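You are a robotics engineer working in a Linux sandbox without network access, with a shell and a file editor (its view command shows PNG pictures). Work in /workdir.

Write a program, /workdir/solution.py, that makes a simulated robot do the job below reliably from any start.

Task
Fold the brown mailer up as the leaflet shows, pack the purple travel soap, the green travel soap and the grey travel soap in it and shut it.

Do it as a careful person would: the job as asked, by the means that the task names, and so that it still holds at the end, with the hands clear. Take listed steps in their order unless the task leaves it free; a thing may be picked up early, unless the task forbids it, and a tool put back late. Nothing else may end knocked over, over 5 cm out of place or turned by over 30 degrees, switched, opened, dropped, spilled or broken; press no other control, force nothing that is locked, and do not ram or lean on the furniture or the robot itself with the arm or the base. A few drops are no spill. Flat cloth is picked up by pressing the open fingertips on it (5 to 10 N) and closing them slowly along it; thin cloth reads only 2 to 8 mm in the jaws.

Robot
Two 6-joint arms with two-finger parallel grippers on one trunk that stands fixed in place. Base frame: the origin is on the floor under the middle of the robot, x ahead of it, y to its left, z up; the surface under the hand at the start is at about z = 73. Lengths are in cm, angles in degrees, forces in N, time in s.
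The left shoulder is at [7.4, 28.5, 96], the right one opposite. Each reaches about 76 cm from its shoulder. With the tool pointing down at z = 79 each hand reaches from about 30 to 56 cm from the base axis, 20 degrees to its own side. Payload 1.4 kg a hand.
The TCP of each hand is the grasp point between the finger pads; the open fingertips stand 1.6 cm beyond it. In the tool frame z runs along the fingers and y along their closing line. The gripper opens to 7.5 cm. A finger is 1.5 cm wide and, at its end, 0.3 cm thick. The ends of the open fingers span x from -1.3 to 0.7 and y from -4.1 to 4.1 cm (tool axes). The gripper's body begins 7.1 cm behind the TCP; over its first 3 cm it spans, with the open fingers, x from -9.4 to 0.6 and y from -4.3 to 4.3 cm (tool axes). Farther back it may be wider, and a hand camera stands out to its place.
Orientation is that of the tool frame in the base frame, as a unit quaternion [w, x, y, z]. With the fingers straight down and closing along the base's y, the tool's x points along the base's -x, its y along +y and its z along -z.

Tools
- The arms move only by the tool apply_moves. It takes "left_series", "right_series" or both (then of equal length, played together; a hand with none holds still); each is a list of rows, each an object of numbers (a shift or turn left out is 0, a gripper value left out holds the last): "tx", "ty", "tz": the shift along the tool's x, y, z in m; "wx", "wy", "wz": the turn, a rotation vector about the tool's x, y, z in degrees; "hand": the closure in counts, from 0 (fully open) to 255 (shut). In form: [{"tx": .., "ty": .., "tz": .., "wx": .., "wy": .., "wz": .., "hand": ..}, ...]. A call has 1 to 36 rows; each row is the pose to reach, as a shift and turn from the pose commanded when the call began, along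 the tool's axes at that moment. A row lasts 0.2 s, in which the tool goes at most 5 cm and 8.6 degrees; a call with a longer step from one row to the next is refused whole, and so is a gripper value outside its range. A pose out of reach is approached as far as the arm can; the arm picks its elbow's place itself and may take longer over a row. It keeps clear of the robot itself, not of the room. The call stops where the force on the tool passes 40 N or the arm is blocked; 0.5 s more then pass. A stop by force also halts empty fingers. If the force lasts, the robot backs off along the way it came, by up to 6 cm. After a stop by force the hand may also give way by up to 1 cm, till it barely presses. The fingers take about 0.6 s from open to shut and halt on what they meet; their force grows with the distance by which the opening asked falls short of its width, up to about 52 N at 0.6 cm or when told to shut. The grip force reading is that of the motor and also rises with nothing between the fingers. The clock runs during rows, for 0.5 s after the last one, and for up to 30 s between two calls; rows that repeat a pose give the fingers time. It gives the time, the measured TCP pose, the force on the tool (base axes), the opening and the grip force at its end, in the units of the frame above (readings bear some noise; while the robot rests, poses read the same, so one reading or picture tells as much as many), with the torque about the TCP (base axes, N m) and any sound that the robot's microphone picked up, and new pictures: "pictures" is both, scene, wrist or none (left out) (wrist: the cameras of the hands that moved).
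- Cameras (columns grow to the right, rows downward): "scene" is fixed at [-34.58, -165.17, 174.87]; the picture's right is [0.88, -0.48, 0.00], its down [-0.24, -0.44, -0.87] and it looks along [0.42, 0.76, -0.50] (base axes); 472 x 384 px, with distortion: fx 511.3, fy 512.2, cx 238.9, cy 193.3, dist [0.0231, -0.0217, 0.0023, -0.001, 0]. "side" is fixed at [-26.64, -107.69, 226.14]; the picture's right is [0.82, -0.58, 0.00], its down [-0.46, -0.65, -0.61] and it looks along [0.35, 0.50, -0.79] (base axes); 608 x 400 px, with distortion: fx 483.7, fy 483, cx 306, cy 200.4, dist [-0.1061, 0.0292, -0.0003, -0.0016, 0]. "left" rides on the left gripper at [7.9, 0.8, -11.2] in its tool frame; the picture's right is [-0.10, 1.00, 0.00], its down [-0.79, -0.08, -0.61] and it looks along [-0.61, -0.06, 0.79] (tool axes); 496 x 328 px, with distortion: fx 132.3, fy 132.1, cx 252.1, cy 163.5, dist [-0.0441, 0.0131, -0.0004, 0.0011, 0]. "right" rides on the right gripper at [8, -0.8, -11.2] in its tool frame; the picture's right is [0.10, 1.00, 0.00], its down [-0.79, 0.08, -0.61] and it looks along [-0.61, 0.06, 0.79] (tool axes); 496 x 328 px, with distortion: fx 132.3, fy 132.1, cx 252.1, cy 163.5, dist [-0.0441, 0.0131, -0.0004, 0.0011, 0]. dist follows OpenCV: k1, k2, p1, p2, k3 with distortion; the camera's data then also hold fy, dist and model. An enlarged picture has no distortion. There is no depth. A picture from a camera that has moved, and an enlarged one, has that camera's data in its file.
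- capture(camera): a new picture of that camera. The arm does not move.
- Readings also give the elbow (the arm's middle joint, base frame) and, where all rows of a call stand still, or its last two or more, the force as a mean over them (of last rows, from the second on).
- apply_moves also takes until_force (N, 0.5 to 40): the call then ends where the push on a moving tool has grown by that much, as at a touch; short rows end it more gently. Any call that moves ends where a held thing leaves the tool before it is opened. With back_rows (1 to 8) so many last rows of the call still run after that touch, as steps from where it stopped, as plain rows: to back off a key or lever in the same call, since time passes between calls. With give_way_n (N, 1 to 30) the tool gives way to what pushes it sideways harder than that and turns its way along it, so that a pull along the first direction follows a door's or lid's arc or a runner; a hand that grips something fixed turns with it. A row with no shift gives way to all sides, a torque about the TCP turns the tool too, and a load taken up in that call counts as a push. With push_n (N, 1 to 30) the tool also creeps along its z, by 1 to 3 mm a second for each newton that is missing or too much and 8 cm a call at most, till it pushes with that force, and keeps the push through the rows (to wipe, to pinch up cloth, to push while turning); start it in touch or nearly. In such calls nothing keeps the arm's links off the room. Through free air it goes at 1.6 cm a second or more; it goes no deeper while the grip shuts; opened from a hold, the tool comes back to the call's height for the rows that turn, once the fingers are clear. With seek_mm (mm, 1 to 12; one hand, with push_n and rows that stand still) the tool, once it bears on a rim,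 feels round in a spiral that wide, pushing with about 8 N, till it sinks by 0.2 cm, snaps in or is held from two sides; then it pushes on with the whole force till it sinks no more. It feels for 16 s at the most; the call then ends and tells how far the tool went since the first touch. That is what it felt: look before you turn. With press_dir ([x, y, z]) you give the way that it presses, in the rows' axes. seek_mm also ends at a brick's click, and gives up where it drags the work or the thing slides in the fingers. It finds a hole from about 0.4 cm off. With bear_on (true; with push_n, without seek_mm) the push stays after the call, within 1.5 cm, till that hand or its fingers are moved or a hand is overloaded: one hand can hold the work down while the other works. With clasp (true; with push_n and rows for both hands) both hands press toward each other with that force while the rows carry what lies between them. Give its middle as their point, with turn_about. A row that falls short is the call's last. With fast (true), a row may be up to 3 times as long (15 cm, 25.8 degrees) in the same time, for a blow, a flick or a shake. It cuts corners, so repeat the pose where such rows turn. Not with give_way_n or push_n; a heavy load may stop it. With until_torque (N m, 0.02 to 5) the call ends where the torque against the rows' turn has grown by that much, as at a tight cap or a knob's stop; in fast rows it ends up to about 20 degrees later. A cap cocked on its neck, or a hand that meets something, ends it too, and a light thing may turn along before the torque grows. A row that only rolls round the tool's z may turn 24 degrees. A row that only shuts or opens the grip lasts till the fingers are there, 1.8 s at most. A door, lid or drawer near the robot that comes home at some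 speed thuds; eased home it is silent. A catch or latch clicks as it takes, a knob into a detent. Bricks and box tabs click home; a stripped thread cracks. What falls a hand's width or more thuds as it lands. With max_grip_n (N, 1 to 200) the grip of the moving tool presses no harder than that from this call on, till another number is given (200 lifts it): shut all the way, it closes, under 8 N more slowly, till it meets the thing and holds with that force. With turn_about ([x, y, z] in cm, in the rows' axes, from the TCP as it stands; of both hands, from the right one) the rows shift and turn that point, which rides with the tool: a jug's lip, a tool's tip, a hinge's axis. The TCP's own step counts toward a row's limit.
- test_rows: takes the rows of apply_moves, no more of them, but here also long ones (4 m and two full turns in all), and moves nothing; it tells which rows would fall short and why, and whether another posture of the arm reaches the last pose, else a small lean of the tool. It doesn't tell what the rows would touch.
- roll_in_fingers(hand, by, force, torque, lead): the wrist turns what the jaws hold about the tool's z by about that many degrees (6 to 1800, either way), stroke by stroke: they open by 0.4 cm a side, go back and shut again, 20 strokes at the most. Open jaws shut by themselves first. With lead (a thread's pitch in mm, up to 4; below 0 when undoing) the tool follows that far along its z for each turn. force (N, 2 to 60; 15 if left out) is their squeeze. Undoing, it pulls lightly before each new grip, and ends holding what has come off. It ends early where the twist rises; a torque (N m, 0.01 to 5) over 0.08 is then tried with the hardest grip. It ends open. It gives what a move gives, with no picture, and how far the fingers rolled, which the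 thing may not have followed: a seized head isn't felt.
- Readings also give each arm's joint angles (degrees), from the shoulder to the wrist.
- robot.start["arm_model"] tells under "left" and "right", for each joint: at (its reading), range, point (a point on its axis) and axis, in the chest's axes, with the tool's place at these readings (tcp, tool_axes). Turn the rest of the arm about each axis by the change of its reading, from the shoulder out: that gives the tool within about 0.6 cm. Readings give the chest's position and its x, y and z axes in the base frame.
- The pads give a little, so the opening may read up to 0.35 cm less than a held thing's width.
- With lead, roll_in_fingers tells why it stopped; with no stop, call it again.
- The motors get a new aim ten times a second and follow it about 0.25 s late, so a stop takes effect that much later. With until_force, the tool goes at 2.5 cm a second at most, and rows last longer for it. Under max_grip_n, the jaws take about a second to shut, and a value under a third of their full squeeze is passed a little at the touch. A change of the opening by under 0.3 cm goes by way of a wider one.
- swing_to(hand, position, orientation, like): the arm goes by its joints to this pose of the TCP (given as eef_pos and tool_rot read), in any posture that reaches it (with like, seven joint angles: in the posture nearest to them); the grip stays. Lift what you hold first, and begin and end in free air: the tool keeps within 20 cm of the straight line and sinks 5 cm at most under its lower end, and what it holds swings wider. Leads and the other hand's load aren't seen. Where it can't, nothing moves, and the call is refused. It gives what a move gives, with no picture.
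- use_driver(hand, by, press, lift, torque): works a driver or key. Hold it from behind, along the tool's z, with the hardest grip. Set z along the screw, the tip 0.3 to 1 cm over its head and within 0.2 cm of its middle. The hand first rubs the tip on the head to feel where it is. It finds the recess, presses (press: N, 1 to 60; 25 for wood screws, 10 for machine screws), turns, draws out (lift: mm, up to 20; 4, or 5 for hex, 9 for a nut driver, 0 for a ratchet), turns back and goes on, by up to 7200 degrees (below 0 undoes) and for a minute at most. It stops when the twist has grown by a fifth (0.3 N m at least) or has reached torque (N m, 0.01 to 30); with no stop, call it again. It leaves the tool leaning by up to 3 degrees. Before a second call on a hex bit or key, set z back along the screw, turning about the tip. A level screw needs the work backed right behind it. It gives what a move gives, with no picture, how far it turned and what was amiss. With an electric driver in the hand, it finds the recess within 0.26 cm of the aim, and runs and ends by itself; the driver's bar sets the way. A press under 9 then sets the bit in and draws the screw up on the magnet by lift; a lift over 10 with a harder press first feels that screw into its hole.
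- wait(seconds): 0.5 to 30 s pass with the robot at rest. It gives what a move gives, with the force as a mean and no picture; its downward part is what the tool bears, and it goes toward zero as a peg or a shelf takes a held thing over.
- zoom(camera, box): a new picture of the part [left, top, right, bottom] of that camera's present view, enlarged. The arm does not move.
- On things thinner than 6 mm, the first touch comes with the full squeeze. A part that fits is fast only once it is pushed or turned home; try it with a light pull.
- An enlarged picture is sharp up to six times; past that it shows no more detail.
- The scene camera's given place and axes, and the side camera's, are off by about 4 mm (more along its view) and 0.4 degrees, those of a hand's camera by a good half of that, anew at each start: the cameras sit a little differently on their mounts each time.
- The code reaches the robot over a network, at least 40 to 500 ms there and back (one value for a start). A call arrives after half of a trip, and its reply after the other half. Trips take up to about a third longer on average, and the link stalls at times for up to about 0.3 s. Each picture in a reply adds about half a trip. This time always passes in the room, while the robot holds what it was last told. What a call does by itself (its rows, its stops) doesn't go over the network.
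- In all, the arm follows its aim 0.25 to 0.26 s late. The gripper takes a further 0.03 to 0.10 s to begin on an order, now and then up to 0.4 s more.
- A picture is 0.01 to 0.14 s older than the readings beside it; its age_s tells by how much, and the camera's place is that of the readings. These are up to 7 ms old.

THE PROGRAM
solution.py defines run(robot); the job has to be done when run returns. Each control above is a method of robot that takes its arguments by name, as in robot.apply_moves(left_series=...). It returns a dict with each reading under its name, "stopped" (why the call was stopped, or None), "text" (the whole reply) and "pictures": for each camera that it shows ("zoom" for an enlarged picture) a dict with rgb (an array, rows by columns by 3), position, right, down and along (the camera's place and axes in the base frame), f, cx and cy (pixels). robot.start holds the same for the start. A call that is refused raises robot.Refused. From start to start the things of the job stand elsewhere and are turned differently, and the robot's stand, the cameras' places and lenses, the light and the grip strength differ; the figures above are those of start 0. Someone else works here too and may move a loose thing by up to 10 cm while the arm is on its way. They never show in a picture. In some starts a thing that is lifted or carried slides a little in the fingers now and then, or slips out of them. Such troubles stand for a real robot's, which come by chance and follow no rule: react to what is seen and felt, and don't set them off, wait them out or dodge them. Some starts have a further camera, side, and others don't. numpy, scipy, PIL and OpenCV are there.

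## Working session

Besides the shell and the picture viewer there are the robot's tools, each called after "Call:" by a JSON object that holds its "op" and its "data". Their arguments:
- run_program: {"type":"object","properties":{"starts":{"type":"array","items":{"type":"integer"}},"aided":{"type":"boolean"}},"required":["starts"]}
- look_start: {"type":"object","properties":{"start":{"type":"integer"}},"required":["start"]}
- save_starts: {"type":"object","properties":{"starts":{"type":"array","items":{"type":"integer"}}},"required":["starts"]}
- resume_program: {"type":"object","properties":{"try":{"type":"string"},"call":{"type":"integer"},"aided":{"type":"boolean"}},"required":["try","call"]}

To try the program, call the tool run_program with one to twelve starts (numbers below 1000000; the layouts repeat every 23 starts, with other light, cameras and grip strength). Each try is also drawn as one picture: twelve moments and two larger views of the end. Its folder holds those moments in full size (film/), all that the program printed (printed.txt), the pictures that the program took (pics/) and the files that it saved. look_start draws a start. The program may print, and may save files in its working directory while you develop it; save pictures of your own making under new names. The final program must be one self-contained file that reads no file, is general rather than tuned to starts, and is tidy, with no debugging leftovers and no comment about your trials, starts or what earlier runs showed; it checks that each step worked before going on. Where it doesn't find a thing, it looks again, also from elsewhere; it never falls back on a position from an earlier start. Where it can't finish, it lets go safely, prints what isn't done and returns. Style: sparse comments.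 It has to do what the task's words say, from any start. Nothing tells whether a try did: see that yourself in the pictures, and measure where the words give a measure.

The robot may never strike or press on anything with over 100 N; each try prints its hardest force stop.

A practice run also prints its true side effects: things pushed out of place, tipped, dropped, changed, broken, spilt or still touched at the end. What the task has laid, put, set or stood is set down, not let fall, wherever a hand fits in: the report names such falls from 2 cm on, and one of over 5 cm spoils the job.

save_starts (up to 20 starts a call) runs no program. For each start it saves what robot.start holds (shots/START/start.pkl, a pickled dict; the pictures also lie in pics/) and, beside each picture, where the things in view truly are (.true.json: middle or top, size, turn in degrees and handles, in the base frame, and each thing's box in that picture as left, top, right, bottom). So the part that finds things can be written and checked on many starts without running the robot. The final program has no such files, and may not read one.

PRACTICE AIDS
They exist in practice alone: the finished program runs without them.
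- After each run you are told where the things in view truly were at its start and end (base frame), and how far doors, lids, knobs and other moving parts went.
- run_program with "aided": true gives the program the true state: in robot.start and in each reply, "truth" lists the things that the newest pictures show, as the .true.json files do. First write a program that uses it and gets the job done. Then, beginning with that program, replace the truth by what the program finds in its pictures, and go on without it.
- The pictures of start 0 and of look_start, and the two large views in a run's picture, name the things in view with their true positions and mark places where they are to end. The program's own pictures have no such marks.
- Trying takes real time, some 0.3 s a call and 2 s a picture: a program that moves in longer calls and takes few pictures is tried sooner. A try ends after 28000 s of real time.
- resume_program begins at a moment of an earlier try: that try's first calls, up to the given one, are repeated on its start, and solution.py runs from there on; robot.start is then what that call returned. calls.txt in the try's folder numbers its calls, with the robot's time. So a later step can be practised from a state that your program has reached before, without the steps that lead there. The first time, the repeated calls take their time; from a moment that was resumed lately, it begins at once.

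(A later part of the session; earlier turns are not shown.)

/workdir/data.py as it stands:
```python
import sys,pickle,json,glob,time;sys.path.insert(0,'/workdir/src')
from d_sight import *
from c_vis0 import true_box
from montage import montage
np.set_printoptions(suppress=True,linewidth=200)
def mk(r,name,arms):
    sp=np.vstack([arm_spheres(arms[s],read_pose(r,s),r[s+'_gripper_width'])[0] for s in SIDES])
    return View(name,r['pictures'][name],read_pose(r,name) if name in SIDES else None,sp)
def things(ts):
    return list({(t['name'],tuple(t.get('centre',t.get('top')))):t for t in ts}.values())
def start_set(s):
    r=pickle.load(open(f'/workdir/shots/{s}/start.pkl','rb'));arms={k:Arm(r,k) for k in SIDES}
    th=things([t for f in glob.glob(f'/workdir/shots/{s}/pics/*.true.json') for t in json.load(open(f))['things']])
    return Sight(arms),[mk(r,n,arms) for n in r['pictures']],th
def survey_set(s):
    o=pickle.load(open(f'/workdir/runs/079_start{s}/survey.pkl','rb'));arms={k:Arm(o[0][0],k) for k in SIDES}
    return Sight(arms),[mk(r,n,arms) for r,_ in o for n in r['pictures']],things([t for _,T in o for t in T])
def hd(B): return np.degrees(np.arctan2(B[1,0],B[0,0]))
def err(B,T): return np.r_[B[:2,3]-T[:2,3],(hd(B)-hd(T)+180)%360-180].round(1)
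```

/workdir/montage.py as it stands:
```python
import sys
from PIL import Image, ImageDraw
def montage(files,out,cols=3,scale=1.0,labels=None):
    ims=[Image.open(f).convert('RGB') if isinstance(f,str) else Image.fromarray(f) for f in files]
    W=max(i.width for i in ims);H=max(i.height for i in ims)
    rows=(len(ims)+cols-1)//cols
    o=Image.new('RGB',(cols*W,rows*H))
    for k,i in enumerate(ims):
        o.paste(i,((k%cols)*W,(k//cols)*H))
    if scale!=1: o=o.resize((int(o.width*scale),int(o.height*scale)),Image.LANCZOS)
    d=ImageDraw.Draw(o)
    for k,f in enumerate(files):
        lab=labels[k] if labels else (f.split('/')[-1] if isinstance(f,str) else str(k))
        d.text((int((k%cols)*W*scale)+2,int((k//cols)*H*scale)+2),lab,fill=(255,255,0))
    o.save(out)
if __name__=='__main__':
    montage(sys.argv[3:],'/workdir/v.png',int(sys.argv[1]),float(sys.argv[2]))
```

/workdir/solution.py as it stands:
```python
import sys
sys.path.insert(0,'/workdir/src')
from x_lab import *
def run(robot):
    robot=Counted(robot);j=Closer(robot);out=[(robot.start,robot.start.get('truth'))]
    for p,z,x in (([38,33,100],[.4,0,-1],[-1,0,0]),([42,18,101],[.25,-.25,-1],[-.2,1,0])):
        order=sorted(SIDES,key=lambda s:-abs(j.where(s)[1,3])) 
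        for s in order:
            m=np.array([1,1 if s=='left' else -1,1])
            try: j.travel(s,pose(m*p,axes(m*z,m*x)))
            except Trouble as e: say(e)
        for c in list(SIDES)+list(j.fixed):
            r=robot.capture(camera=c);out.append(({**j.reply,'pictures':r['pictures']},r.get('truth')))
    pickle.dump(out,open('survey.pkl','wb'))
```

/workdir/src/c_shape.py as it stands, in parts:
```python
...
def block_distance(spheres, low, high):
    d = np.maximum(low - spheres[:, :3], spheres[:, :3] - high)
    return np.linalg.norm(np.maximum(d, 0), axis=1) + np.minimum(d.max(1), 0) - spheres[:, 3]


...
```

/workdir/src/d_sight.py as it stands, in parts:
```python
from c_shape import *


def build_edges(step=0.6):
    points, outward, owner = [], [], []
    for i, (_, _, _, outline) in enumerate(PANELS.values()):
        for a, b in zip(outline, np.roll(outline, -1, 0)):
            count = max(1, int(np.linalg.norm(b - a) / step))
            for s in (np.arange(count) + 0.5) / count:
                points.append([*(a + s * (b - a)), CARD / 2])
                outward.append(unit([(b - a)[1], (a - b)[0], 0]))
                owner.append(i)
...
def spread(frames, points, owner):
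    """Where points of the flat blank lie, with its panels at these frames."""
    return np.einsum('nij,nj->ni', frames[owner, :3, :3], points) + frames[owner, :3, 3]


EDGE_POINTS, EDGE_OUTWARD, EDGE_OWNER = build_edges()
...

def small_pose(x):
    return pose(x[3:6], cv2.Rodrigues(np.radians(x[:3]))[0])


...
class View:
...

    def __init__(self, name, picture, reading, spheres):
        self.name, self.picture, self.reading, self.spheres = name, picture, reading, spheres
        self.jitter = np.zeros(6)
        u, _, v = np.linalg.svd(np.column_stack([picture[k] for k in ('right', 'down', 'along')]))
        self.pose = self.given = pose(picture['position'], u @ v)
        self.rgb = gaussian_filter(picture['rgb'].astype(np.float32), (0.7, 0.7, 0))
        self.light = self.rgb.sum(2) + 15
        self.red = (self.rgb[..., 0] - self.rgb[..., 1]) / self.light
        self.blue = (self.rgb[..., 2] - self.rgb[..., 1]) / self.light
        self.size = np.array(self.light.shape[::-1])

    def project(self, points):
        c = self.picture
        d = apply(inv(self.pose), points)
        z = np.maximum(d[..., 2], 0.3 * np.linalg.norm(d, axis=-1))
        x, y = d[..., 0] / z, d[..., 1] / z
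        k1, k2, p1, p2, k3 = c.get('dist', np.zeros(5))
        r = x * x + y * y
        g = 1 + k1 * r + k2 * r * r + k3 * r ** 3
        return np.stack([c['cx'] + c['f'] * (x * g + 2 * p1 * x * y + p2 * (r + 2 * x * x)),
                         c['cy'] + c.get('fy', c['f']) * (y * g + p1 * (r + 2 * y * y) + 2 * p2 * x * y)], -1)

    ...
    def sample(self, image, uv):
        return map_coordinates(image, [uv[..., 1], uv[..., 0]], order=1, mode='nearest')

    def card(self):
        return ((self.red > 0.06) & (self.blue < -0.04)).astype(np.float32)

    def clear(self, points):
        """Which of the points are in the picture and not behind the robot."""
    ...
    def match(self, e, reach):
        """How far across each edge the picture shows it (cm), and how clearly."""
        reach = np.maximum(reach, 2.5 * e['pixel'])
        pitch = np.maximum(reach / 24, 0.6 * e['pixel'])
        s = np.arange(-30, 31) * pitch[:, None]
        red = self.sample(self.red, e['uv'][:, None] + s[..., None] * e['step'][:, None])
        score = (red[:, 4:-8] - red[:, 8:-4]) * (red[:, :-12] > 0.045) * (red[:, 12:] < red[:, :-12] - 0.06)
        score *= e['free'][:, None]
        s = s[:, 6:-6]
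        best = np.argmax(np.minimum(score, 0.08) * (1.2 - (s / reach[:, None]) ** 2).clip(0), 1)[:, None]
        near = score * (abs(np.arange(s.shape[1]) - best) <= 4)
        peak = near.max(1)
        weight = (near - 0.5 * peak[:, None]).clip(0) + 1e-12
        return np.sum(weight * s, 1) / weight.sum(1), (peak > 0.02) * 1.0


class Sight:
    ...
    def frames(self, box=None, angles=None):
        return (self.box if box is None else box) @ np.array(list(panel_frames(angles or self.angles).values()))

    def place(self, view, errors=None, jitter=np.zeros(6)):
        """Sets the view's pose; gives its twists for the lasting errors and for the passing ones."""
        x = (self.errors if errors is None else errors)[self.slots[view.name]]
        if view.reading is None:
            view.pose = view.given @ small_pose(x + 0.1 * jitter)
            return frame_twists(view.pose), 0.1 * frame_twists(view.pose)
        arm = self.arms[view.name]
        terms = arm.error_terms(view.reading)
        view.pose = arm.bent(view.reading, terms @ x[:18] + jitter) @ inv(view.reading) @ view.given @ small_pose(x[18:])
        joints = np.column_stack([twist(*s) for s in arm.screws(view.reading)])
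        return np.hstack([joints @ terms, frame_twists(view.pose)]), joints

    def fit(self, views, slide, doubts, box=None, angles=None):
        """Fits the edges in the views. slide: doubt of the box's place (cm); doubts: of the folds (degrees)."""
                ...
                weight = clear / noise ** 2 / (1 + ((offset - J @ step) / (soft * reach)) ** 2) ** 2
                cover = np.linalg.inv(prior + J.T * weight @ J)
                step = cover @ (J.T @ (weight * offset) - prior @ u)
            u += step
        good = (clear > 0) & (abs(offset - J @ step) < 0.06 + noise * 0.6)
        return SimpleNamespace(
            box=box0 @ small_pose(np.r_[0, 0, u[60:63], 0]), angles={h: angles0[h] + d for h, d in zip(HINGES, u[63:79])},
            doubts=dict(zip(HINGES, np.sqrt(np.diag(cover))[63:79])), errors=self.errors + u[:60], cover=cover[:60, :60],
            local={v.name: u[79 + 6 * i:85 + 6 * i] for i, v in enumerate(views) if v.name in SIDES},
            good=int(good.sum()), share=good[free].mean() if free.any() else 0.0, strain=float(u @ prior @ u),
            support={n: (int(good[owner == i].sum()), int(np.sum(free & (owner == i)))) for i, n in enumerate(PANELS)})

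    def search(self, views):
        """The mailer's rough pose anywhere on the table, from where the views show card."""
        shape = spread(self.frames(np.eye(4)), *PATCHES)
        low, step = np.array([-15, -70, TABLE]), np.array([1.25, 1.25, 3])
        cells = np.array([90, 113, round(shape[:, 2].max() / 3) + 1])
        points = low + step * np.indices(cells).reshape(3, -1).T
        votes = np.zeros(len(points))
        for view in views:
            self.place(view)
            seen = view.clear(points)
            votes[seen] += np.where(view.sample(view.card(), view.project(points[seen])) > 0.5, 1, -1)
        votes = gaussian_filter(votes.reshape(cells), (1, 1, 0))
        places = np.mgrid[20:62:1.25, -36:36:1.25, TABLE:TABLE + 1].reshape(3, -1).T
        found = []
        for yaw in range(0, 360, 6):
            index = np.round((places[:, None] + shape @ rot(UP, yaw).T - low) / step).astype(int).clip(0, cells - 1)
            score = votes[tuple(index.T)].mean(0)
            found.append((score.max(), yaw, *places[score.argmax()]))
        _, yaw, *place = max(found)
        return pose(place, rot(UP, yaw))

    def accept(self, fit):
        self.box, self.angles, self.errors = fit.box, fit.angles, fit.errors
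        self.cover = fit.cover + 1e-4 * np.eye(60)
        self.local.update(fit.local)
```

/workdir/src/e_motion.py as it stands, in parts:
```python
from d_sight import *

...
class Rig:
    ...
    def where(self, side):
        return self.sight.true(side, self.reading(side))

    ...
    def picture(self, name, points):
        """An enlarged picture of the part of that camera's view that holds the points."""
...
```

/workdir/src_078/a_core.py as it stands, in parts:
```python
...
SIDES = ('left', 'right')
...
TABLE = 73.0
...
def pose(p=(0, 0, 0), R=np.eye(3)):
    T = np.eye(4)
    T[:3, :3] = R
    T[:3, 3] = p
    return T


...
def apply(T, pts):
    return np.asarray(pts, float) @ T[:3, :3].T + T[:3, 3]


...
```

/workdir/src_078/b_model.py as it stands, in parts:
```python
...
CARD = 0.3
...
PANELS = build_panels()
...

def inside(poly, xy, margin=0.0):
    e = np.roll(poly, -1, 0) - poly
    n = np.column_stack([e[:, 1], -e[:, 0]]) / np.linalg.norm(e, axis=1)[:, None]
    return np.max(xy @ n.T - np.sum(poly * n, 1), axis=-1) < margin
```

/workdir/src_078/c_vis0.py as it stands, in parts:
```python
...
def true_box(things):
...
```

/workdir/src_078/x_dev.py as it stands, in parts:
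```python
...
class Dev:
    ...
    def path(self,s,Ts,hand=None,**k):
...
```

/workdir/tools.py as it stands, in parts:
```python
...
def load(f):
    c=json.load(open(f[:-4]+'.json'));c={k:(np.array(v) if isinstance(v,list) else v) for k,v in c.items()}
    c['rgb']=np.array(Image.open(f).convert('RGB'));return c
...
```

View /workdir/v.png

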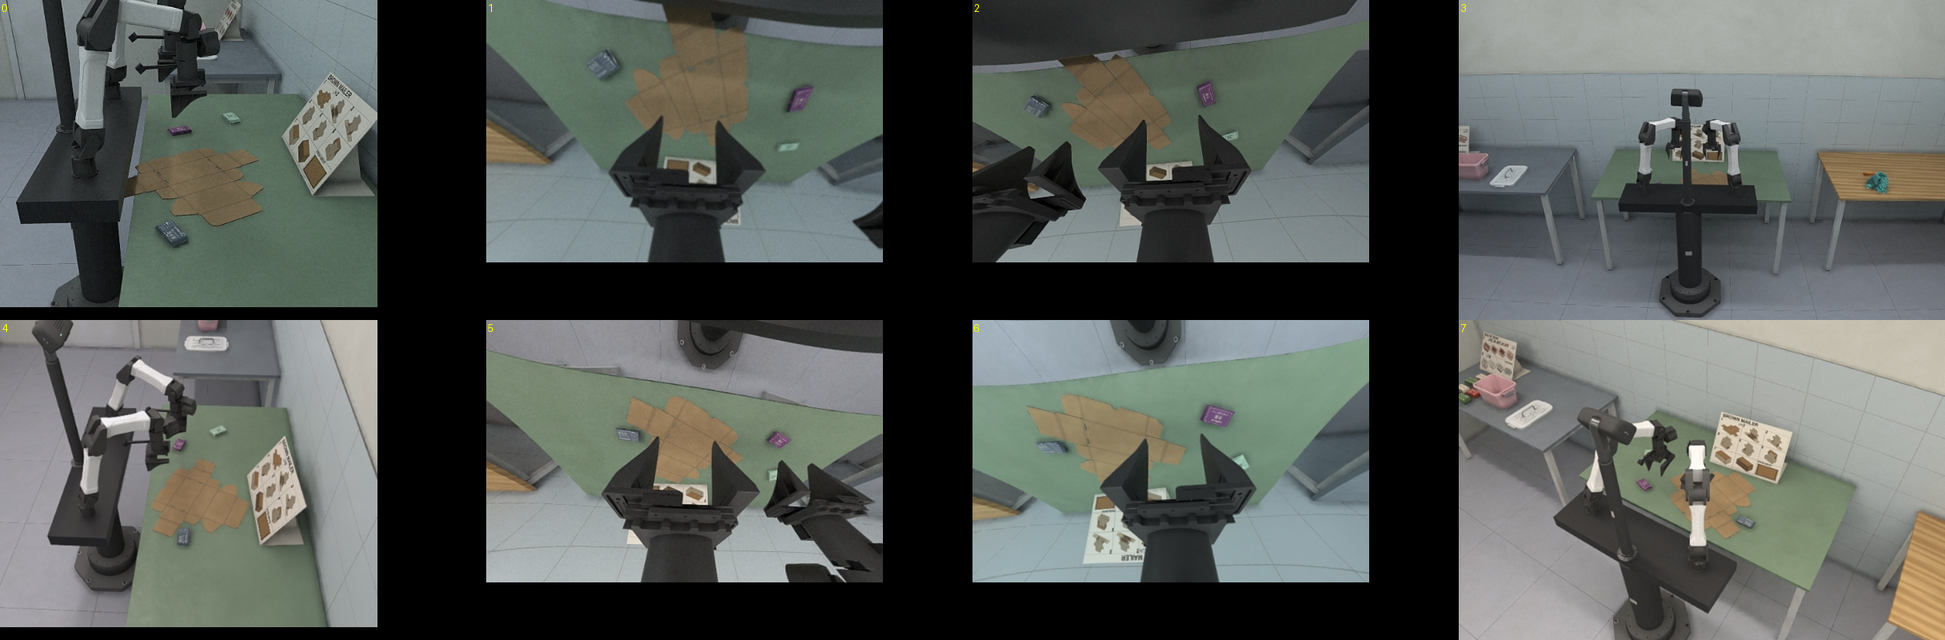

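```bash
cd /workdir; python3 - <<'E'
s=open('src/d_sight.py').read()
a=s.index('    def __init__(self, name, picture, reading, spheres)');b=s.index('    def project(self, points)')
s=s[:a]+'''    def __init__(self, name, picture, reading, spheres, tint=None):
        self.name, self.picture, self.reading, self.spheres = name, picture, reading, spheres
        self.jitter = np.zeros(6)
        u, _, v = np.linalg.svd(np.column_stack([picture[k] for k in ('right', 'down', 'along')]))
        self.pose = self.given = pose(picture['position'], u @ v)
        r, g, b = np.log(gaussian_filter(picture['rgb'].astype(np.float32), (0.7, 0.7, 0)) + 3).transpose(2, 0, 1)
        self.size = np.array(g.shape[::-1])
        self.colours = np.array([r - g, b - g, g])
        self.tint = self.table_tint() if tint is None else tint
        self.colours -= self.tint[:, None, None]
        self.brown = (self.colours[0] - 0.5 * self.colours[1]) / 0.38

    def table_tint(self):
        """The table's colour in this camera. All colours are then reckoned from it."""
        points = np.mgrid[20:80, -60:60, TABLE:TABLE + 1].reshape(3, -1).T
        colours = self.colours_at(points[self.clear(points)])
        green = (colours[0] < 0.08) & (colours[1] < -0.09)
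        return np.median(colours[:, green], axis=1) if green.sum() > 50 else np.array([-0.09, -0.22, 4.85])

    def colours_at(self, points):
        uv = self.project(points)
        return np.array([self.sample(c, uv) for c in self.colours])

'''+s[b:]
s=s.replace('''    def card(self):
        return ((self.red > 0.06) & (self.blue < -0.04)).astype(np.float32)

''','')
s=s.replace('''np.where(view.sample(view.card(), view.project(points[seen])) > 0.5, 1, -1)''','''2 * likeness('card', view.colours_at(points[seen])) - 1''')
a=s.index('        red = self.sample(self.red');b=s.index('        s = s[:, 6:-6]')
s=s[:a]+'''        uv = e['uv'][:, None] + s[..., None] * e['step'][:, None]
        brown, lit = self.sample(self.brown, uv), self.sample(self.colours[2], uv[:, 12:]) > -0.75
        score = (brown[:, 4:-8] - brown[:, 8:-4]) * (brown[:, :-12] > 0.65) * (brown[:, 12:] < brown[:, :-12] - 0.5)
        score *= e['free'][:, None] * lit
'''+s[b:]
s=s.replace('np.minimum(score, 0.08)','np.minimum(score, 0.6)').replace('(peak > 0.02)','(peak > 0.16)')
s=s.replace('''def small_pose''','''def likeness(kind, colours):
    """From 0 to 1: how like that kind of thing the colours are."""
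    low, high = np.array(COLOURS[kind], float).T[..., None]
    return np.clip(0.5 + np.min(np.minimum(colours - low, high - colours) / [[0.05], [0.05], [0.12]], 0), 0, 1)


def small_pose''')
s=s.replace("from c_shape import *\n","""from c_shape import *

# Ranges of log(red / green), log(blue / green) and log(green), each less that of the table.
COLOURS = {
    'table': [(-0.1, 0.08), (-0.12, 0.09), (-0.9, 0.4)],
    'card': [(0.17, 0.6), (-0.4, 0.03), (-1.5, 0.6)],
    'purple': [(0.17, 0.9), (0.22, 0.9), (-1.2, 0.7)],
    'green': [(-0.12, 0.1), (-0.03, 0.2), (0.14, 1)],
    'grey': [(-0.03, 0.18), (0.12, 0.35), (-0.6, 0.9)],
}
""",1)
s=s.replace('''    def place(self, view, errors=None, jitter=np.zeros(6)):
        """Sets the view's pose; gives its twists for the lasting errors and for the passing ones."""
        x = (self.errors if errors is None else errors)[self.slots[view.name]]
''','''    def place(self, view, errors=None, jitter=None):
        """Sets the view's pose; gives its twists for the lasting errors and for the passing ones."""
        x = (self.errors if errors is None else errors)[self.slots[view.name]]
        jitter = view.jitter if jitter is None else jitter
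''')
s=s.replace('''            local={v.name: u[79 + 6 * i:85 + 6 * i] for i, v in enumerate(views) if v.name in SIDES},
''','''            jitters=list(zip(views, u[79:].reshape(-1, 6))),
''')
s=s.replace('''        self.local.update(fit.local)
''','''        for view, jitter in fit.jitters:
            view.jitter = self.local[view.name] = jitter
            self.place(view)
''')
open('src/d_sight.py','w').write(s)
E
cat > src/d_table.py <<'E'
from d_sight import *

SOAP = np.array([9.1, 5.0, 1.8])
SOAPS = ('purple', 'green', 'grey')


def from_above(views, points, kinds):
    """For each kind, how much the points look like it (-1 to 1; 0 if unseen). Sharper views count more."""
    flat = points.reshape(-1, 3)
    total, weights = np.zeros((len(kinds), len(flat))), np.full(len(flat), 1e-9)
    for view in views:
        seen = view.clear(flat)
        ray = view.pose[:3, 3] - flat[seen]
        span = np.linalg.norm(ray, axis=1)
        weight = (ray[:, 2] / span) ** 2 * np.minimum(view.picture['f'] / span, 8) ** 2
        colours = view.colours_at(flat[seen])
        if 'green' in kinds and seen.any():
            light = np.full(len(flat), np.median(colours[2]))
            light[seen] = colours[2]
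            light = np.clip(128 + 80 * light, 0, 255).astype(np.uint8).reshape(points.shape[:2])
            colours[2] -= np.clip((cv2.medianBlur(light, 41).ravel()[seen] - 128.0) / 80, -0.25, 0.25)
        total[:, seen] += weight * (2 * np.array([likeness(kind, colours) for kind in kinds]) - 1)
        weights[seen] += weight
    return (total / weights).reshape(-1, *points.shape[:2]).astype(np.float32)


def grid(low, high, z, cell=0.5):
    return np.mgrid[low[0]:high[0]:cell, low[1]:high[1]:cell, z:z + 0.5][..., 0].transpose(1, 2, 0)


def find_soap(views, kind, low, high, level=TABLE):
    """The pose of the soap's middle within these bounds, and how well it shows (up to 1)."""
    points = grid(np.subtract(low, 7), np.add(high, 7), level + 0.65 * SOAP[2])
    soap, table, card = from_above(views, points, [kind, 'table', 'card'])
    ground = np.minimum(np.maximum(table, card), -soap)
    patch = grid((-7, -7), (7.1, 7.1), 0)

    def scores(yaw):
        out = np.max(abs(patch @ rot(UP, yaw))[..., :2] - SOAP[:2] / 2, -1)
        body, ring = np.clip(0.5 - out / 0.6, 0, 1), np.clip(0.5 + out / 0.6, 0, 1) * np.clip((2 - out) / 0.5, 0, 1)
        return sum(cv2.matchTemplate(image, (mask / mask.sum()).astype(np.float32), cv2.TM_CCORR)
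                   for image, mask in ((soap, body), (ground, ring))) / 2

    yaws = np.arange(0, 180, 7.5)
    score = np.array([scores(yaw) for yaw in yaws])
    best = np.unravel_index(score.argmax(), score.shape)
    middles = points[14:-14, 14:-14, :2]
    weight = (score - score.max() + 0.06).clip(0) * (np.linalg.norm(middles - middles[best[1:]], axis=-1) < 2)
    middle = np.tensordot(weight.sum(0), middles) / weight.sum()
    yaw = np.angle(weight.sum((1, 2)) @ np.exp(2j * np.radians(yaws)), deg=True) / 2
    return pose([*middle, level + SOAP[2] / 2], rot(UP, yaw)), score.max()


class Chart:
    """The table's outline, and the place that the leaflet takes on it."""

    def __init__(self, views, covered):
        points = grid((5, -85), (110, 85), TABLE, 1.0)
        xy = points[..., :2].astype(np.float32)
        bare = cv2.morphologyEx((from_above(views, points, ['table'])[0] > 0.2).astype(np.uint8), cv2.MORPH_OPEN, np.ones((3, 3)))
        taken = np.any([inside(outline, xy, 2.5) for outline in covered], 0)
        _, labels, stats, _ = cv2.connectedComponentsWithStats(bare | taken)
        self.outline = cv2.convexHull(xy[(labels == 1 + stats[1:, 4].argmax()) & (bare > 0)])[:, 0]
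        rest = (inside(self.outline, xy, -2) & (bare == 0) & ~taken).astype(np.uint8)
        count, labels, stats, _ = cv2.connectedComponentsWithStats(cv2.morphologyEx(rest, cv2.MORPH_OPEN, np.ones((7, 7))))
        self.stands = []
        for i in range(1, count):
            if stats[i, 4] > 150:
                middle, size, yaw = cv2.minAreaRect(xy[labels == i])
                self.stands.append((pose([*middle, TABLE], rot(UP, yaw)), np.array([*np.add(size, 1) / 2, 32])))

    def within(self, points):
        """How far each point lies inside the table's edge."""
        return np.array([cv2.pointPolygonTest(self.outline, (float(x), float(y)), True) for x, y, _ in points])

    def room(self, points):
        """How far the nearest of the points is from the leaflet, or from the robot's column."""
        spheres = np.pad(points, ((0, 0), (0, 1)))
        return min([np.linalg.norm(points[:, :2], axis=1).min() - 7.5] + [block_room(spheres, *stand) for stand in self.stands])
E
cat >> src/c_shape.py <<'E'


def block_room(spheres, frame, half):
    return block_distance(np.column_stack([apply(inv(frame), spheres[:, :3]), spheres[:, 3]]), -half, half).min()
E
sed -i 's/from d_sight import/from d_table import/' data.py src/e_motion.py
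cat > /tmp/t.py <<'E'
import sys;sys.path.insert(0,'/workdir')
from data import *
out={}
for kind,s in [('v',s) for s in (9,19,8,12,25,44)]+[('s',s) for s in range(40)]:
    S,V,th=(survey_set if kind=='v' else start_set)(s);T=true_box(th)
    B=S.search(V);f=S.fit(V,2.0,{},box=B);S.accept(f);t=time.process_time();txt=''
    for k in SOAPS:
        F,sc=find_soap(V,k,(15,-70),(85,70));t_=min((t for t in th if t['name']=='travel soap'),key=lambda t:np.linalg.norm(F[:3,3]-t['centre']))
        txt+=' | %.2f %.1f %2.0f'%(sc,np.linalg.norm(F[:2,3]-t_['centre'][:2]),abs((hd(F)-t_['yaw']+90)%180-90))
    print(kind,s,err(f.box,T),'%.2f'%f.share,txt,'%.1f'%(time.process_time()-t))
    out[kind,s]=S,V,th
pickle.dump(out,open('/tmp/sets.pkl','wb'))
E
python3 /tmp/t.py
```

```text
v 9 [0.3 0.  0. ] 0.90  | 0.62 0.2  1 | 0.75 0.7  0 | 0.74 0.2  0 3.0
v 19 [-0.6 -0.2  0.1] 0.92  | 0.68 0.9  1 | 0.67 0.8  1 | 0.82 0.7  0 3.2
v 8 [-0.   0.1  0.4] 0.91  | 0.63 0.3  2 | 0.78 0.6  1 | 0.79 0.0  0 3.1
v 12 [-0.6  0.   0.3] 0.91  | 0.71 0.7  0 | 0.70 0.6  1 | 0.75 0.5  1 2.4
v 25 [-0.3 -0.  -0.1] 0.85  | 0.62 0.2  0 | 0.78 0.2  1 | 0.79 0.4  1 3.2
v 44 [-0.4 -0.   0.1] 0.89  | 0.68 0.7  1 | 0.68 0.8  1 | 0.79 0.5  1 3.2
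s 0 [ 0.4 -0.1 -0. ] 0.90  | 0.58 0.5  3 | 0.52 0.8  3 | 0.76 0.4  0 1.2
s 1 [ 0.   0.1 -0.2] 0.92  | 0.70 0.2  0 | 0.81 0.5  0 | 0.84 0.0  1 1.2
s 2 [-0.1 -0.4  0.3] 0.87  | 0.58 0.7  0 | 0.79 0.3  2 | 0.82 0.5  1 1.1
s 3 [-0.   0.1  0. ] 0.93  | 0.73 0.2  0 | 0.63 0.5  1 | 0.73 0.1  2 1.1
s 4 [ 0.2 -0.1  0.1] 0.89  | 0.75 0.0  0 | 0.79 0.5  0 | 0.70 0.1  0 1.2
s 5 [ 0.7 -0.3 -0.2] 0.93  | 0.49 0.7  1 | 0.82 0.9  1 | 0.76 0.7  0 1.2
s 6 [-0.3  0.4  0.1] 0.87  | 0.75 0.5  0 | 0.77 0.6  3 | 0.80 0.6  1 1.2
s 7 [-0.3 -0.2 -0.1] 0.89  | 0.71 0.7  1 | 0.69 0.6  2 | 0.67 0.7  1 1.2
s 8 [-0.3  0.4  0.2] 0.92  | 0.64 0.7  2 | 0.80 1.0  0 | 0.78 0.2  0 1.2
s 9 [ 0.4  0.2 -0.1] 0.89  | 0.60 0.2  2 | 0.73 1.0  1 | 0.71 0.3  1 1.1
s 10 [0.1 0.5 0.4] 0.90  | 0.62 0.4  0 | 0.83 0.5  1 | 0.56 0.4  3 1.2
s 11 [ 0.2 -0.   0. ] 0.86  | 0.65 0.4  0 | 0.47 0.4  1 | 0.77 0.2  1 1.2
s 12 [-0.3  0.1  0.4] 0.92  | 0.72 0.5  1 | 0.62 0.4  1 | 0.74 0.1  1 0.9
s 13 [-0.6  0.  -0.3] 0.88  | 0.70 0.7  0 | 0.81 0.2  3 | 0.78 0.7  1 1.2
s 14 [ 0.3  0.3 -0.1] 0.93  | 0.65 0.3  3 | 0.74 0.8  2 | 0.82 0.2  1 1.2
s 15 [-0.4 -0.1 -0. ] 0.89  | 0.70 0.4  1 | 0.78 0.7  1 | 0.82 0.5  1 1.1
s 16 [ 0.  -0.1  0.1] 0.87  | 0.68 0.5  0 | 0.73 0.1  1 | 0.78 0.2  0 1.2
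s 17 [-0.2 -0.2 -0. ] 0.92  | 0.76 0.3  0 | 0.79 0.3  1 | 0.79 0.4  2 1.1
s 18 [ 0.8 -0.1 -0.1] 0.88  | 0.55 0.9  3 | 0.68 0.7  1 | 0.78 0.6  0 1.0
s 19 [-0.2 -0.3 -0.1] 0.92  | 0.70 0.8  0 | 0.43 0.3  4 | 0.81 0.5  0 1.2
s 20 [-0.4  0.2  0.1] 0.91  | 0.63 0.3  1 | 0.64 0.6  2 | 0.81 0.4  0 0.9
s 21 [-0.3 -0.  -0. ] 0.90  | 0.68 0.6  1 | 0.66 0.8  0 | 0.76 0.3  0 1.0
s 22 [-0.2 -0.3 -0.5] 0.84  | 0.68 0.5  0 | 0.59 0.1  2 | 0.73 0.5  1 1.1
s 23 [ 1.2 -0.1 -0.4] 0.94  | 0.73 1.5  1 | 0.51 1.8  1 | 0.75 0.9  0 1.0
s 24 [ 0.9 -0.2 -0.1] 0.84  | 0.74 0.9  0 | 0.85 0.7  0 | 0.78 0.7  0 1.1
s 25 [-0.   0.   0.1] 0.84  | 0.61 0.2  0 | 0.74 0.5  1 | 0.77 0.1  0 1.0
s 26 [ 0.2 -0.  -0. ] 0.94  | 0.72 0.2  0 | 0.70 0.4  5 | 0.71 0.3  3 1.1
s 27 [0.1 0.1 0.2] 0.86  | 0.51 0.4  4 | 0.72 0.6  1 | 0.76 0.1  0 1.0
s 28 [ 0.8  0.2 -0.2] 0.91  | 0.59 0.9  2 | 0.80 1.0  1 | 0.82 0.5  1 1.2
s 29 [-0.2 -0.2 -0.1] 0.89  | 0.75 0.4  1 | 0.88 0.3  1 | 0.81 0.2  1 0.9
s 30 [-0.3  0.1 -0.1] 0.94  | 0.70 0.4  0 | 0.80 0.6  0 | 0.74 0.5  0 1.0
s 31 [-0.2  0.6 -0.1] 0.91  | 0.61 0.6  1 | 0.74 1.3  2 | 0.82 0.1  1 1.3
s 32 [-0.   0.1  0.3] 0.87  | 0.72 0.4  2 | 0.72 0.4  0 | 0.78 0.1  0 1.4
s 33 [-0.   0.4  0.3] 0.91  | 0.67 0.4  0 | 0.67 0.5  1 | 0.75 0.2  0 1.3
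s 34 [0.2 0.4 0.2] 0.94  | 0.72 0.2  0 | 0.78 0.9  0 | 0.82 0.4  0 1.3
s 35 [-0.1 -0.1 -0. ] 0.93  | 0.72 0.2  0 | 0.76 0.2  2 | 0.78 0.1  0 1.3
s 36 [-0.3  0.4  0. ] 0.89  | 0.71 0.7  1 | 0.60 0.4  4 | 0.71 0.4  2 1.4
s 37 [0.3 0.  0.2] 0.92  | 0.60 0.1  3 | 0.82 0.6  1 | 0.78 0.3  1 1.2
s 38 [0.1 0.1 0.1] 0.88  | 0.69 0.1  1 | 0.79 0.4  0 | 0.75 0.2  1 1.3
s 39 [-0.  -0.   0.2] 0.87  | 0.71 0.2  1 | 0.81 0.3  1 | 0.78 0.2  1 1.3
```

```bash
cd /workdir; cat > /tmp/t.py <<'E'
import sys;sys.path.insert(0,'/workdir')
from data import *
import d_table
D=pickle.load(open('/tmp/sets.pkl','rb'));ims=[];labs=[];fp=[]
for (kind,s),(S,V,th) in D.items():
    if kind=='s' and s>=22: continue
    so={k:find_soap(V,k,(15,-70),(85,70))[0] for k in SOAPS}
    fp.append([find_soap(V,k,*(((15,-70),(85,so[k][1,3]-10)) if k!='grey' else ((15,so[k][1,3]+10),(85,70))))[1] for k in SOAPS])
    cov=[apply(F,np.pad(p[3],((0,0),(0,1))))[:,:2] for F,p in zip(S.frames(),PANELS.values())]+[apply(F,np.array([[1,-1,0],[1,1,0],[-1,1,0],[-1,-1,0]])*SOAP/2)[:,:2] for F in so.values()]
    C=Chart(V,cov);pts=grid((5,-85),(110,85),TABLE,.5)
    m=from_above(V,pts,['card','table','grey']);im=np.ascontiguousarray(((m+1)*110).astype(np.uint8).transpose(1,2,0))
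    px=lambda P:np.round(np.c_[(P[:,1]+85)*2,(P[:,0]-5)*2]).astype(np.int32)
    cv2.polylines(im,[px(C.outline)],True,(255,255,255))
    for F,h in C.stands: cv2.polylines(im,[px(apply(F,np.array([[1,-1,0],[1,1,0],[-1,1,0],[-1,-1,0]])*h))],True,(255,255,0))
    ims.append(im[::-1,::-1]);labs.append('%s%d room %.1f'%(kind,s,C.room(spread(S.frames(),EDGE_POINTS,EDGE_OWNER))))
print(np.sort(fp,0)[-4:].round(2))
montage(ims[:20],'v.png',5,1,labs)
E
python3 /tmp/t.py
```

```text
[[0.   0.26 0.4 ]
 [0.   0.27 0.43]
 [0.   0.34 0.45]
 [0.26 0.5  0.45]]
```

View /workdir/v.png

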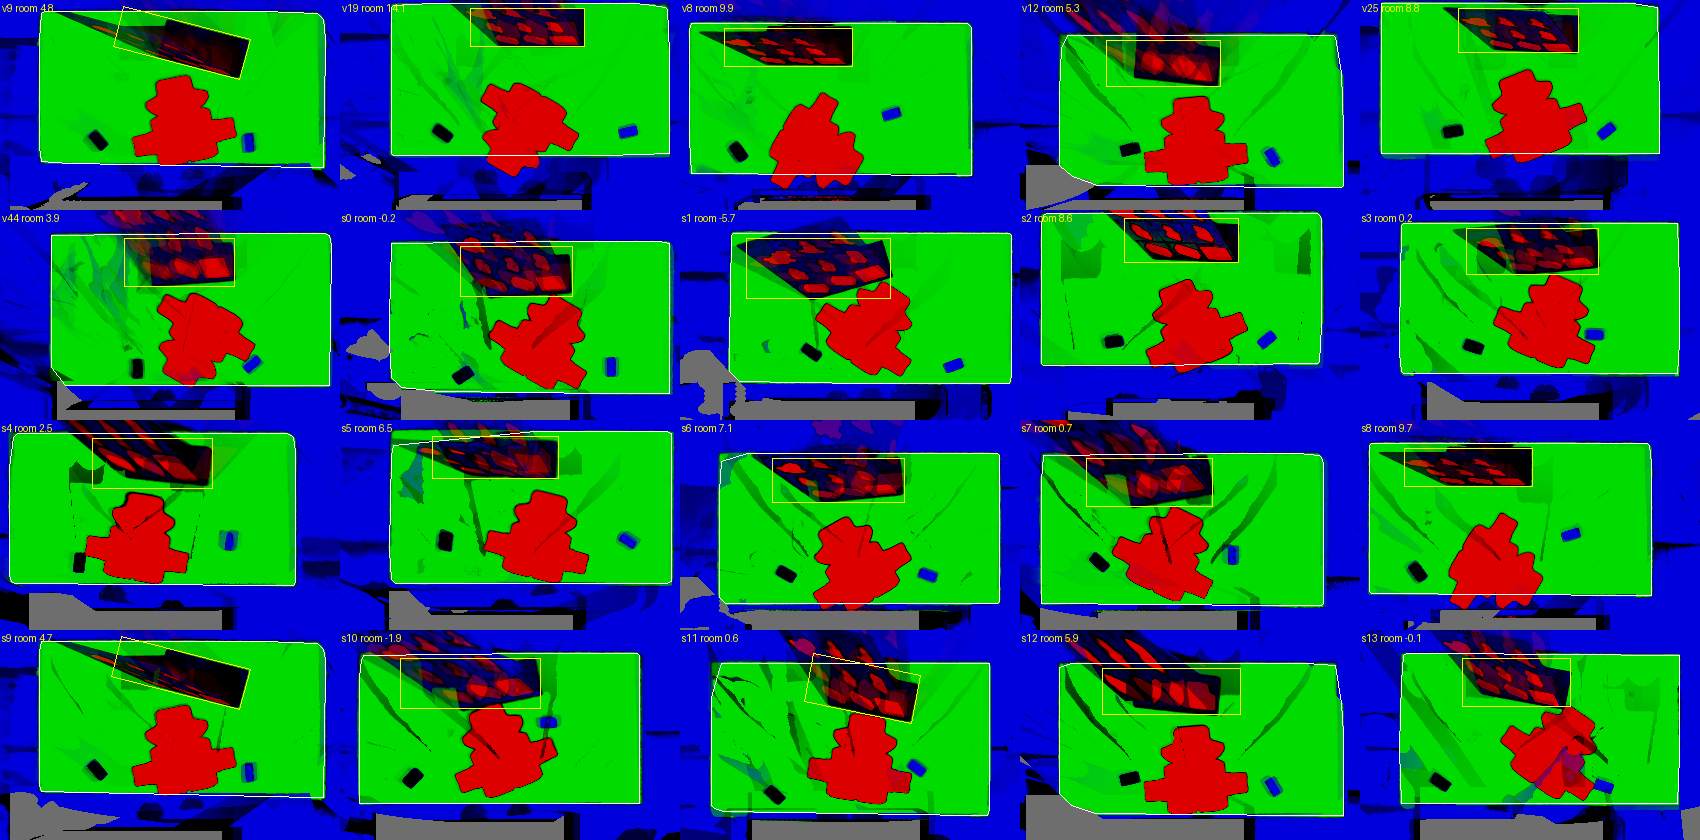

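```bash
cd /workdir; ls runs/056_start14 runs/073_start14; for r in 056 058 073 077; do echo == $r; sed -e ':a;N;$!ba;s/\n      tip/ tip/g' runs/${r}_start14/log.txt | sed -E "s/'//g; s/  +/ /g; s/: / /g" | grep -E "look|==|HELD|LOST|shut|!" | cut -c1-230; done
```

```text
runs/056_start14:
back.pkl
calls.txt
film
film.png
half.pkl
log.txt
once.pkl
pics
printed.txt
snaps
solution.py
under.pkl

runs/073_start14:
calls.txt
film
film.png
locked.pkl
lockedL.pkl
log.txt
pics
printed.txt
rolledL.pkl
snaps
solution.py
== 056
 look [41.61 7.48] -164.2 true ([41.6, 7.4], -164.0) share 0.95 {front (34, 1, 35)}
== checkpoint half 145 t 251.1
== checkpoint under 156 t 281.2
== checkpoint once 170 t 299.8
== checkpoint back 203 t 352.1
== 058
 look [41.77 7.63] -163.0 true ([41.6, 7.7], -163.0) share 0.91 {back (80, 1, 79), lid (-13, 2, -12), front (27, 1, 28)}
 look [42.61 6.4 ] -170.2 true ([42.5, 6.4], -170.0) share 0.93 {back (75, 1, 75), lid (-13, 1, -12), front (83, 0, 83)}
== checkpoint walls 238 t 408.9
 look [42. -3.72] -89.7 true ([42.0, -3.7], -90.0) share 0.89 {back (73, 1, 72), lid (-12, 1, -12), front (89, 1, 89)}
== checkpoint turned 248 t 420.9
== checkpoint earsL 263 t 453.8
== 073
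 look [42.23 -0.62] -92.3 true ([42.1, -0.6], -92.0) share 0.74 {back (80, 1, 87), lid (-1, 1, None), front (80, 1, 79), outerR (38, 1, 37), outerL (34, 1, 32)}
 ! 355 apply_moves stopped in row 1 (left hand) the held thing left the tool; the commanded pose is now the measured one
 look [41.97 -1.2 ] -89.2 true ([41.9, -1.2], -89.0) share 0.83 {back (86, 1, 88), lid (-9, 1, None), front (81, 1, None), outerR (37, 1, 36)}
== checkpoint rolledL 370 t 614.0
 ! 391 apply_moves heard click, click
 look [42. -1.18] -88.8 true ([41.9, -1.0], -89.0) share 0.93 {back (83, 1, 83), lid (-12, 1, None), front (89, 0, 89), outerR (34, 1, 34)}
== checkpoint lockedL 399 t 642.0
 ! 428 apply_moves heard click, click
 look [42. -1.01] -87.7 true ([42.0, -0.9], -88.0) share 0.93 {back (83, 1, 83), lid (-11, 1, None), front (95, 2, None)}
== checkpoint locked 438 t 689.6
== 077
 look [41.24 -0.58] -90.5 true ([41.1, -0.6], -91.0) share 0.93 {back (84, 1, 83), lid (-13, 1, -12), front (89, 0, 89)}
 look [41.41 -0.19] -89.7 true ([41.2, -0.2], -90.0) share 0.94 {back (85, 1, None), lid (-13, 1, -12), front (89, 0, 89), wingR (82, 4, 80)}
 look [41.28 -0.21] -89.5 true ([41.3, -0.1], -90.0) share 0.94 {back (84, 0, 84), lid (-12, 1, -12), front (89, 0, 89)}
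 look [41.34 -0.33] -90.7 true ([41.3, -0.2], -91.0) share 0.96 {back (84, 1, 84), lid (-12, 1, -13), front (89, 0, 89), wingR (81, 4, 80), wingL (85, 1, None)}
== checkpoint wings 548 t 869.7
 look [43.49 0.35] -91.1 true ([43.5, 0.4], -91.0) share 0.95 {back (85, 1, 85), lid (-9, 1, -9), front (89, 0, 89), tuck (46, 1, 46)}
== checkpoint tuck 563 t 888.1
== checkpoint entered 571 t 901.3
```

```bash
cd /workdir; for r in 056 058 071 073 076 077; do echo "== $r"; tail -n +4 runs/${r}_start14/solution.py | cut -c1-260; done
```

```text
== 056
DRY=os.environ.get('DRY')
def run(robot):
    j=restore(robot,'055_start14/half');S=j.sight
    j.drag(on_table(43,8,-171));j.park('left');check(j,slide=2,doubts={'front':4})
    save(j,'half')
    j.under_lid();S.angles['front']=30
    save(j,'under')
    az=75-heading(S.box)
    st=j.wall_stage(1,1,1,{45:(az,17,90),95:(az,20,90),120:(az,35,90),148:(az,50,90)})
    j.bend('right',st,np.arange(44,111,11),5);j.wait(2);j.mark('rest')
    save(j,'once')
    j.bend('right',st,np.arange(66,111,11),5);j.wait(2);j.mark('rest')
    j.bend('right',st,np.r_[70:149:13],12);j.wait(2);j.mark('rest')
    j.unhold()
    j.lead(1,[[3,18,9]],(az,25,90));j.mark('done')
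    save(j,'back')
== 058
DRY=os.environ.get('DRY')
def run(robot):
    j=restore(robot,'056_start14/back');S=j.sight
    S.angles.update(back=79,lid=-12,front=28)
    j.park('left');check(j,doubts={'back':5,'lid':5,'front':3})
    j.finish_front();S.angles['front']=80
    j.park('left');check(j,doubts={'back':5,'lid':5,'front':8})
    save(j,'walls')
    j.grip_front(1);j.shift_box(on_table(42,-4,-90));j.mark('turned');check(j,doubts={'back':5,'lid':5,'front':8})
    save(j,'turned')
    j.fold_ear(-1,-1);S.angles['ear_fL']=70
    j.fold_ear(-1,1);S.angles['ear_bL']=70;j.mark('ears')
    save(j,'earsL')
    flat=S.box;side,g=j.gripped
    def rep(tag):
        j.mark(tag);T=inv(flat)@j.where(side)@inv(g);j.note(T[:3,3].round(1),rotvec(T[:3,:3]).round(1),j.width(side),j.reply[side+'_grip_force'])
    rep('flat')
    j.shift_box(flat@turn([10.33,0,0],[0,1,0],12),0);rep('tilt')
    j.jaws(side,0,200);rep('hard')
    j.shift_box(pose(1.5*UP)@flat@turn([10.33,0,0],[0,1,0],20),0);rep('tilt')
    j.shift_box(pose(5*UP)@flat,0);rep('lift')
    j.shift_box(flat);rep('flat')
== 071
DRY=os.environ.get('DRY')
CAM.update(cam='scene',at=(0,2,5),size=40)
W={'back':5,'lid':5,'front':8}
def run(robot):
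    j=restore(robot,'059_start14/turned');S=j.sight
    j.shift_box(on_table(41,-1,-90),6)
    j.fold_ear(-1,-1);S.angles['ear_fL']=85
    j.fold_ear(-1,1);S.angles['ear_bL']=66;j.mark('ears')
    j.let_go();j.park('right');check(j,doubts={**W,'ear_fL':10,'ear_bL':10})
    j.grip_front(-1);j.shift_box(on_table(41,1,-90),6);check(j,doubts=W)
    j.fold_ear(1,-1);S.angles['ear_fR']=85
    j.fold_ear(1,1);S.angles['ear_bR']=66;j.mark('ears')
    save(j,'ears')
    j.under_side(1);j.raise_side(1);j.leave_side(1)
    j.let_go();j.park('left');check(j,doubts={**W,'outerR':10})
    save(j,'outerR')
    j.grip_front(1,78);j.shift_box(on_table(41,-1,-90),6);check(j,doubts=W)
    j.under_side(-1);j.raise_side(-1);j.leave_side(-1)
    j.let_go();check(j,doubts={**W,'outerR':10,'outerL':10})
    save(j,'outerL')
    j.right_back_wall(1);S.angles['back']=87;check(j,doubts={**W,'outerR':10,'outerL':10})
    save(j,'pinched')
    say(j.lock_side(-1));j.clamp_side(-1)
    j.jaws('right',3);j.move('right',[pose(8*UP)@j.command['right']]);check(j,doubts={**W,'outerR':10})
    save(j,'lockedL')
    say(j.lock_side(1));j.clamp_side(1);check(j,doubts=W)
    save(j,'locked')
== 073
DRY=os.environ.get('DRY')
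CAM.update(cam='scene',at=(0,2,5),size=34,keys=['front','back','topL','innerL','topR','innerR'])
W={'back':5,'lid':5,'front':8}
def run(robot):
    j=restore(robot,'071_start14/outerL');S=j.sight;j.clicks=0
    j.right_back_wall(1);S.angles['back']=87;check(j,doubts={**W,'outerR':10,'outerL':10})
    j.roll_side(-1)
    j.jaws('right',3);j.move('right',[pose(8*UP)@j.command['right']]);check(j,doubts={**W,'outerR':10})
    j.grip_front(1,72,6);j.mark('front')
    save(j,'rolledL')
    say(j.seat_side(-1))
    j.let_go();check(j,doubts={**W,'outerR':10})
    save(j,'lockedL')
    j.roll_side(1)
    say(j.seat_side(1));check(j,doubts=W)
    save(j,'locked')
== 076
DRY=os.environ.get('DRY')
CAM.update(cam='scene',at=(0,4,9),size=44,keys=['front','back','lid','tuck','wingL','wingR'])
W={'back':5,'lid':5,'front':3}
def run(robot):
    j=restore(robot,'073_start14/locked');S=j.sight;S.angles['front']=89
    j.free_side(1);j.free_side(-1);j.park('right');check(j,doubts=W)
    j.pack('left',pose([42,46.9,73.9],rot(UP,11)),0)
    j.pack('left',pose([54.5,37.3,73.9],rot(UP,102)),1);j.park('left')
    j.pack('right',pose([49.8,-45.8,73.9],rot(UP,-98)),2);j.park('right');check(j,doubts=W)
    save(j,'packed')
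    j.grip_front(-1);j.shift_box(on_table(41,0,-90),5);check(j,doubts=W)
    j.fold_wing(1);j.park('right');j.let_go();j.park('left');check(j,doubts={**W,'wingR':10})
    j.grip_front(1);j.shift_box(on_table(41,0,-90),5);check(j,doubts=W)
    j.fold_wing(-1);j.park('left');j.let_go();check(j,doubts={**W,'wingR':5,'wingL':10})
    save(j,'wings')
    j.crease_tuck(1);check(j,doubts={**W,'tuck':10})
    save(j,'tuck')
== 077
DRY=os.environ.get('DRY')
CAM.update(cam='scene',at=(0,3,11),size=44,keys=['front','back','lid','tuck','wingL','wingR'])
W={'back':5,'lid':5,'front':3}
def run(robot):
    j=restore(robot,'076_start14/packed');S=j.sight
    j.grip_front(-1);j.shift_box(on_table(41,0,-90),5);check(j,doubts=W)
    j.fold_wing(1);j.park('right');j.let_go();j.park('left');check(j,doubts={**W,'wingR':10})
    j.grip_front(1);j.shift_box(on_table(41,0,-90),5);check(j,doubts=W)
    j.fold_wing(-1);j.park('left');j.let_go();check(j,doubts={**W,'wingR':5,'wingL':10})
    save(j,'wings')
    j.crease_tuck(1);check(j,doubts={**W,'tuck':10})
    save(j,'tuck')
    j.shut_lid(1);del j.state
    save(j,'entered')
```

```bash
cd /workdir; python3 - <<'E'
s=open('src/b_model.py').read()
a=s.index('def inside(poly')
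s=s[:a]+'''def beyond(outline, xy):
    """How far the points lie outside a convex outline."""
    e = np.roll(outline, -1, 0) - outline
    n = np.column_stack([e[:, 1], -e[:, 0]]) / np.linalg.norm(e, axis=1)[:, None]
    return np.max(xy[..., :2] @ n.T - np.sum(outline * n, 1), axis=-1)


def inside(outline, xy, margin=0.0):
    return beyond(outline, xy) < margin


def distance(outlines, xy):
    return np.min([beyond(o, xy) for o in outlines] + [np.full(xy.shape[:-1], 99.0)], 0)


def hull(points):
    return cv2.convexHull(np.array(points, np.float32)[:, :2].copy())[:, 0].astype(float)


def disc(middle, radius):
    return hull([middle[:2] + radius * np.array([np.cos(a), np.sin(a)]) for a in np.arange(16) * np.pi / 8])


def footprints(frames):
    return [hull([apply(F, [x, y, z]) for x, y in p[3] for z in (0, CARD)]) for F, p in zip(frames, PANELS.values())]
'''
open('src/b_model.py','w').write(s)
s=open('src/c_shape.py').read()
a=s.index('def block_room')
s=s[:a]+'''def prism_distance(spheres, outline, height):
    aside, above = beyond(outline, spheres), spheres[:, 2] - TABLE - height
    return np.min(np.hypot(aside.clip(0), above.clip(0)) - spheres[:, 3])
'''
open('src/c_shape.py','w').write(s)
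s=open('src/d_table.py').read()
s=s.replace('''        return sum(cv2.matchTemplate(image, (mask / mask.sum()).astype(np.float32), cv2.TM_CCORR)
                   for image, mask in ((soap, body), (ground, ring))) / 2
''','''        a, b = (cv2.matchTemplate(image, (mask / mask.sum()).astype(np.float32), cv2.TM_CCORR)
                for image, mask in ((soap, body), (ground, ring)))
        return (a + b) / 2 - (abs(a - b) - 0.35).clip(0) / 2
''')
a=s.index('class Chart')
s=s[:a]+'''def soap_outline(soap):
    return hull(apply(soap, np.array([[1, 1, 0], [1, -1, 0], [-1, 1, 0], [-1, -1, 0]]) * SOAP / 2))


def chart_table(views, covered):
    """The table's outline, and those of the large things that stand on it."""
    points = grid((5, -90), (112, 90), TABLE, 1.0)
    bare = cv2.morphologyEx((from_above(views, points, ['table'])[0] > 0).astype(np.uint8), cv2.MORPH_OPEN, np.ones((3, 3)))
    taken = distance(covered, points) < 1.5
    _, labels, stats, _ = cv2.connectedComponentsWithStats(bare | taken)
    outline = hull(points[(labels == 1 + stats[1:, 4].argmax()) & (bare > 0)])
    rest = (inside(outline, points, -2) & (bare == 0) & ~taken).astype(np.uint8)
    count, labels, stats, _ = cv2.connectedComponentsWithStats(cv2.morphologyEx(rest, cv2.MORPH_OPEN, disc_mask(7)))
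    return outline, [hull(points[labels == i]) for i in range(1, count) if stats[i, 4] > 200]
'''.replace('disc_mask(7)','cv2.getStructuringElement(cv2.MORPH_ELLIPSE, (7, 7))')
open('src/d_table.py','w').write(s)
E
cat > /tmp/t.py <<'E'
import sys;sys.path.insert(0,'/workdir')
from data import *
D=pickle.load(open('/tmp/sets.pkl','rb'));ims=[];labs=[];fp=[];tp=[]
for (kind,s),(S,V,th) in D.items():
    if kind=='s' and s>=12: continue
    so={k:find_soap(V,k,(15,-70),(85,70)) for k in SOAPS};tp.append([v[1] for v in so.values()]);so={k:v[0] for k,v in so.items()}
    fp.append([find_soap(V,k,*(((15,-70),(85,so[k][1,3]-10)) if k!='grey' else ((15,so[k][1,3]+10),(85,70))))[1] for k in SOAPS])
    if kind=='s': continue
    H=[v for v in V if v.name in SIDES]
    o,st=chart_table(H,footprints(S.frames()));pts=grid((5,-85),(110,85),TABLE,.3)
    m=from_above(H,pts,['card','table','grey']);im=np.ascontiguousarray(((m+1)*110).astype(np.uint8).transpose(1,2,0))
    px=lambda P:np.round(np.c_[(P[:,1]+85)/.3,(P[:,0]-5)/.3]).astype(np.int32)
    for p in [o]+st: cv2.polylines(im,[px(p)],True,(255,255,0))
    ims.append(im[::-1,::-1]);labs.append('%s%d room %.1f'%(kind,s,distance(st,spread(S.frames(),EDGE_POINTS,EDGE_OWNER)).min()))
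print(np.sort(fp,0)[-3:].round(2),np.sort(tp,0)[:3].round(2))
montage(ims[:20],'v.png',3,.9,labs)
E
python3 /tmp/t.py
```

```text
[[-0.35  0.21  0.3 ]
 [-0.35  0.3   0.33]
 [-0.34  0.49  0.36]] [[0.42 0.45 0.56]
 [0.49 0.52 0.67]
 [0.51 0.59 0.7 ]]
```

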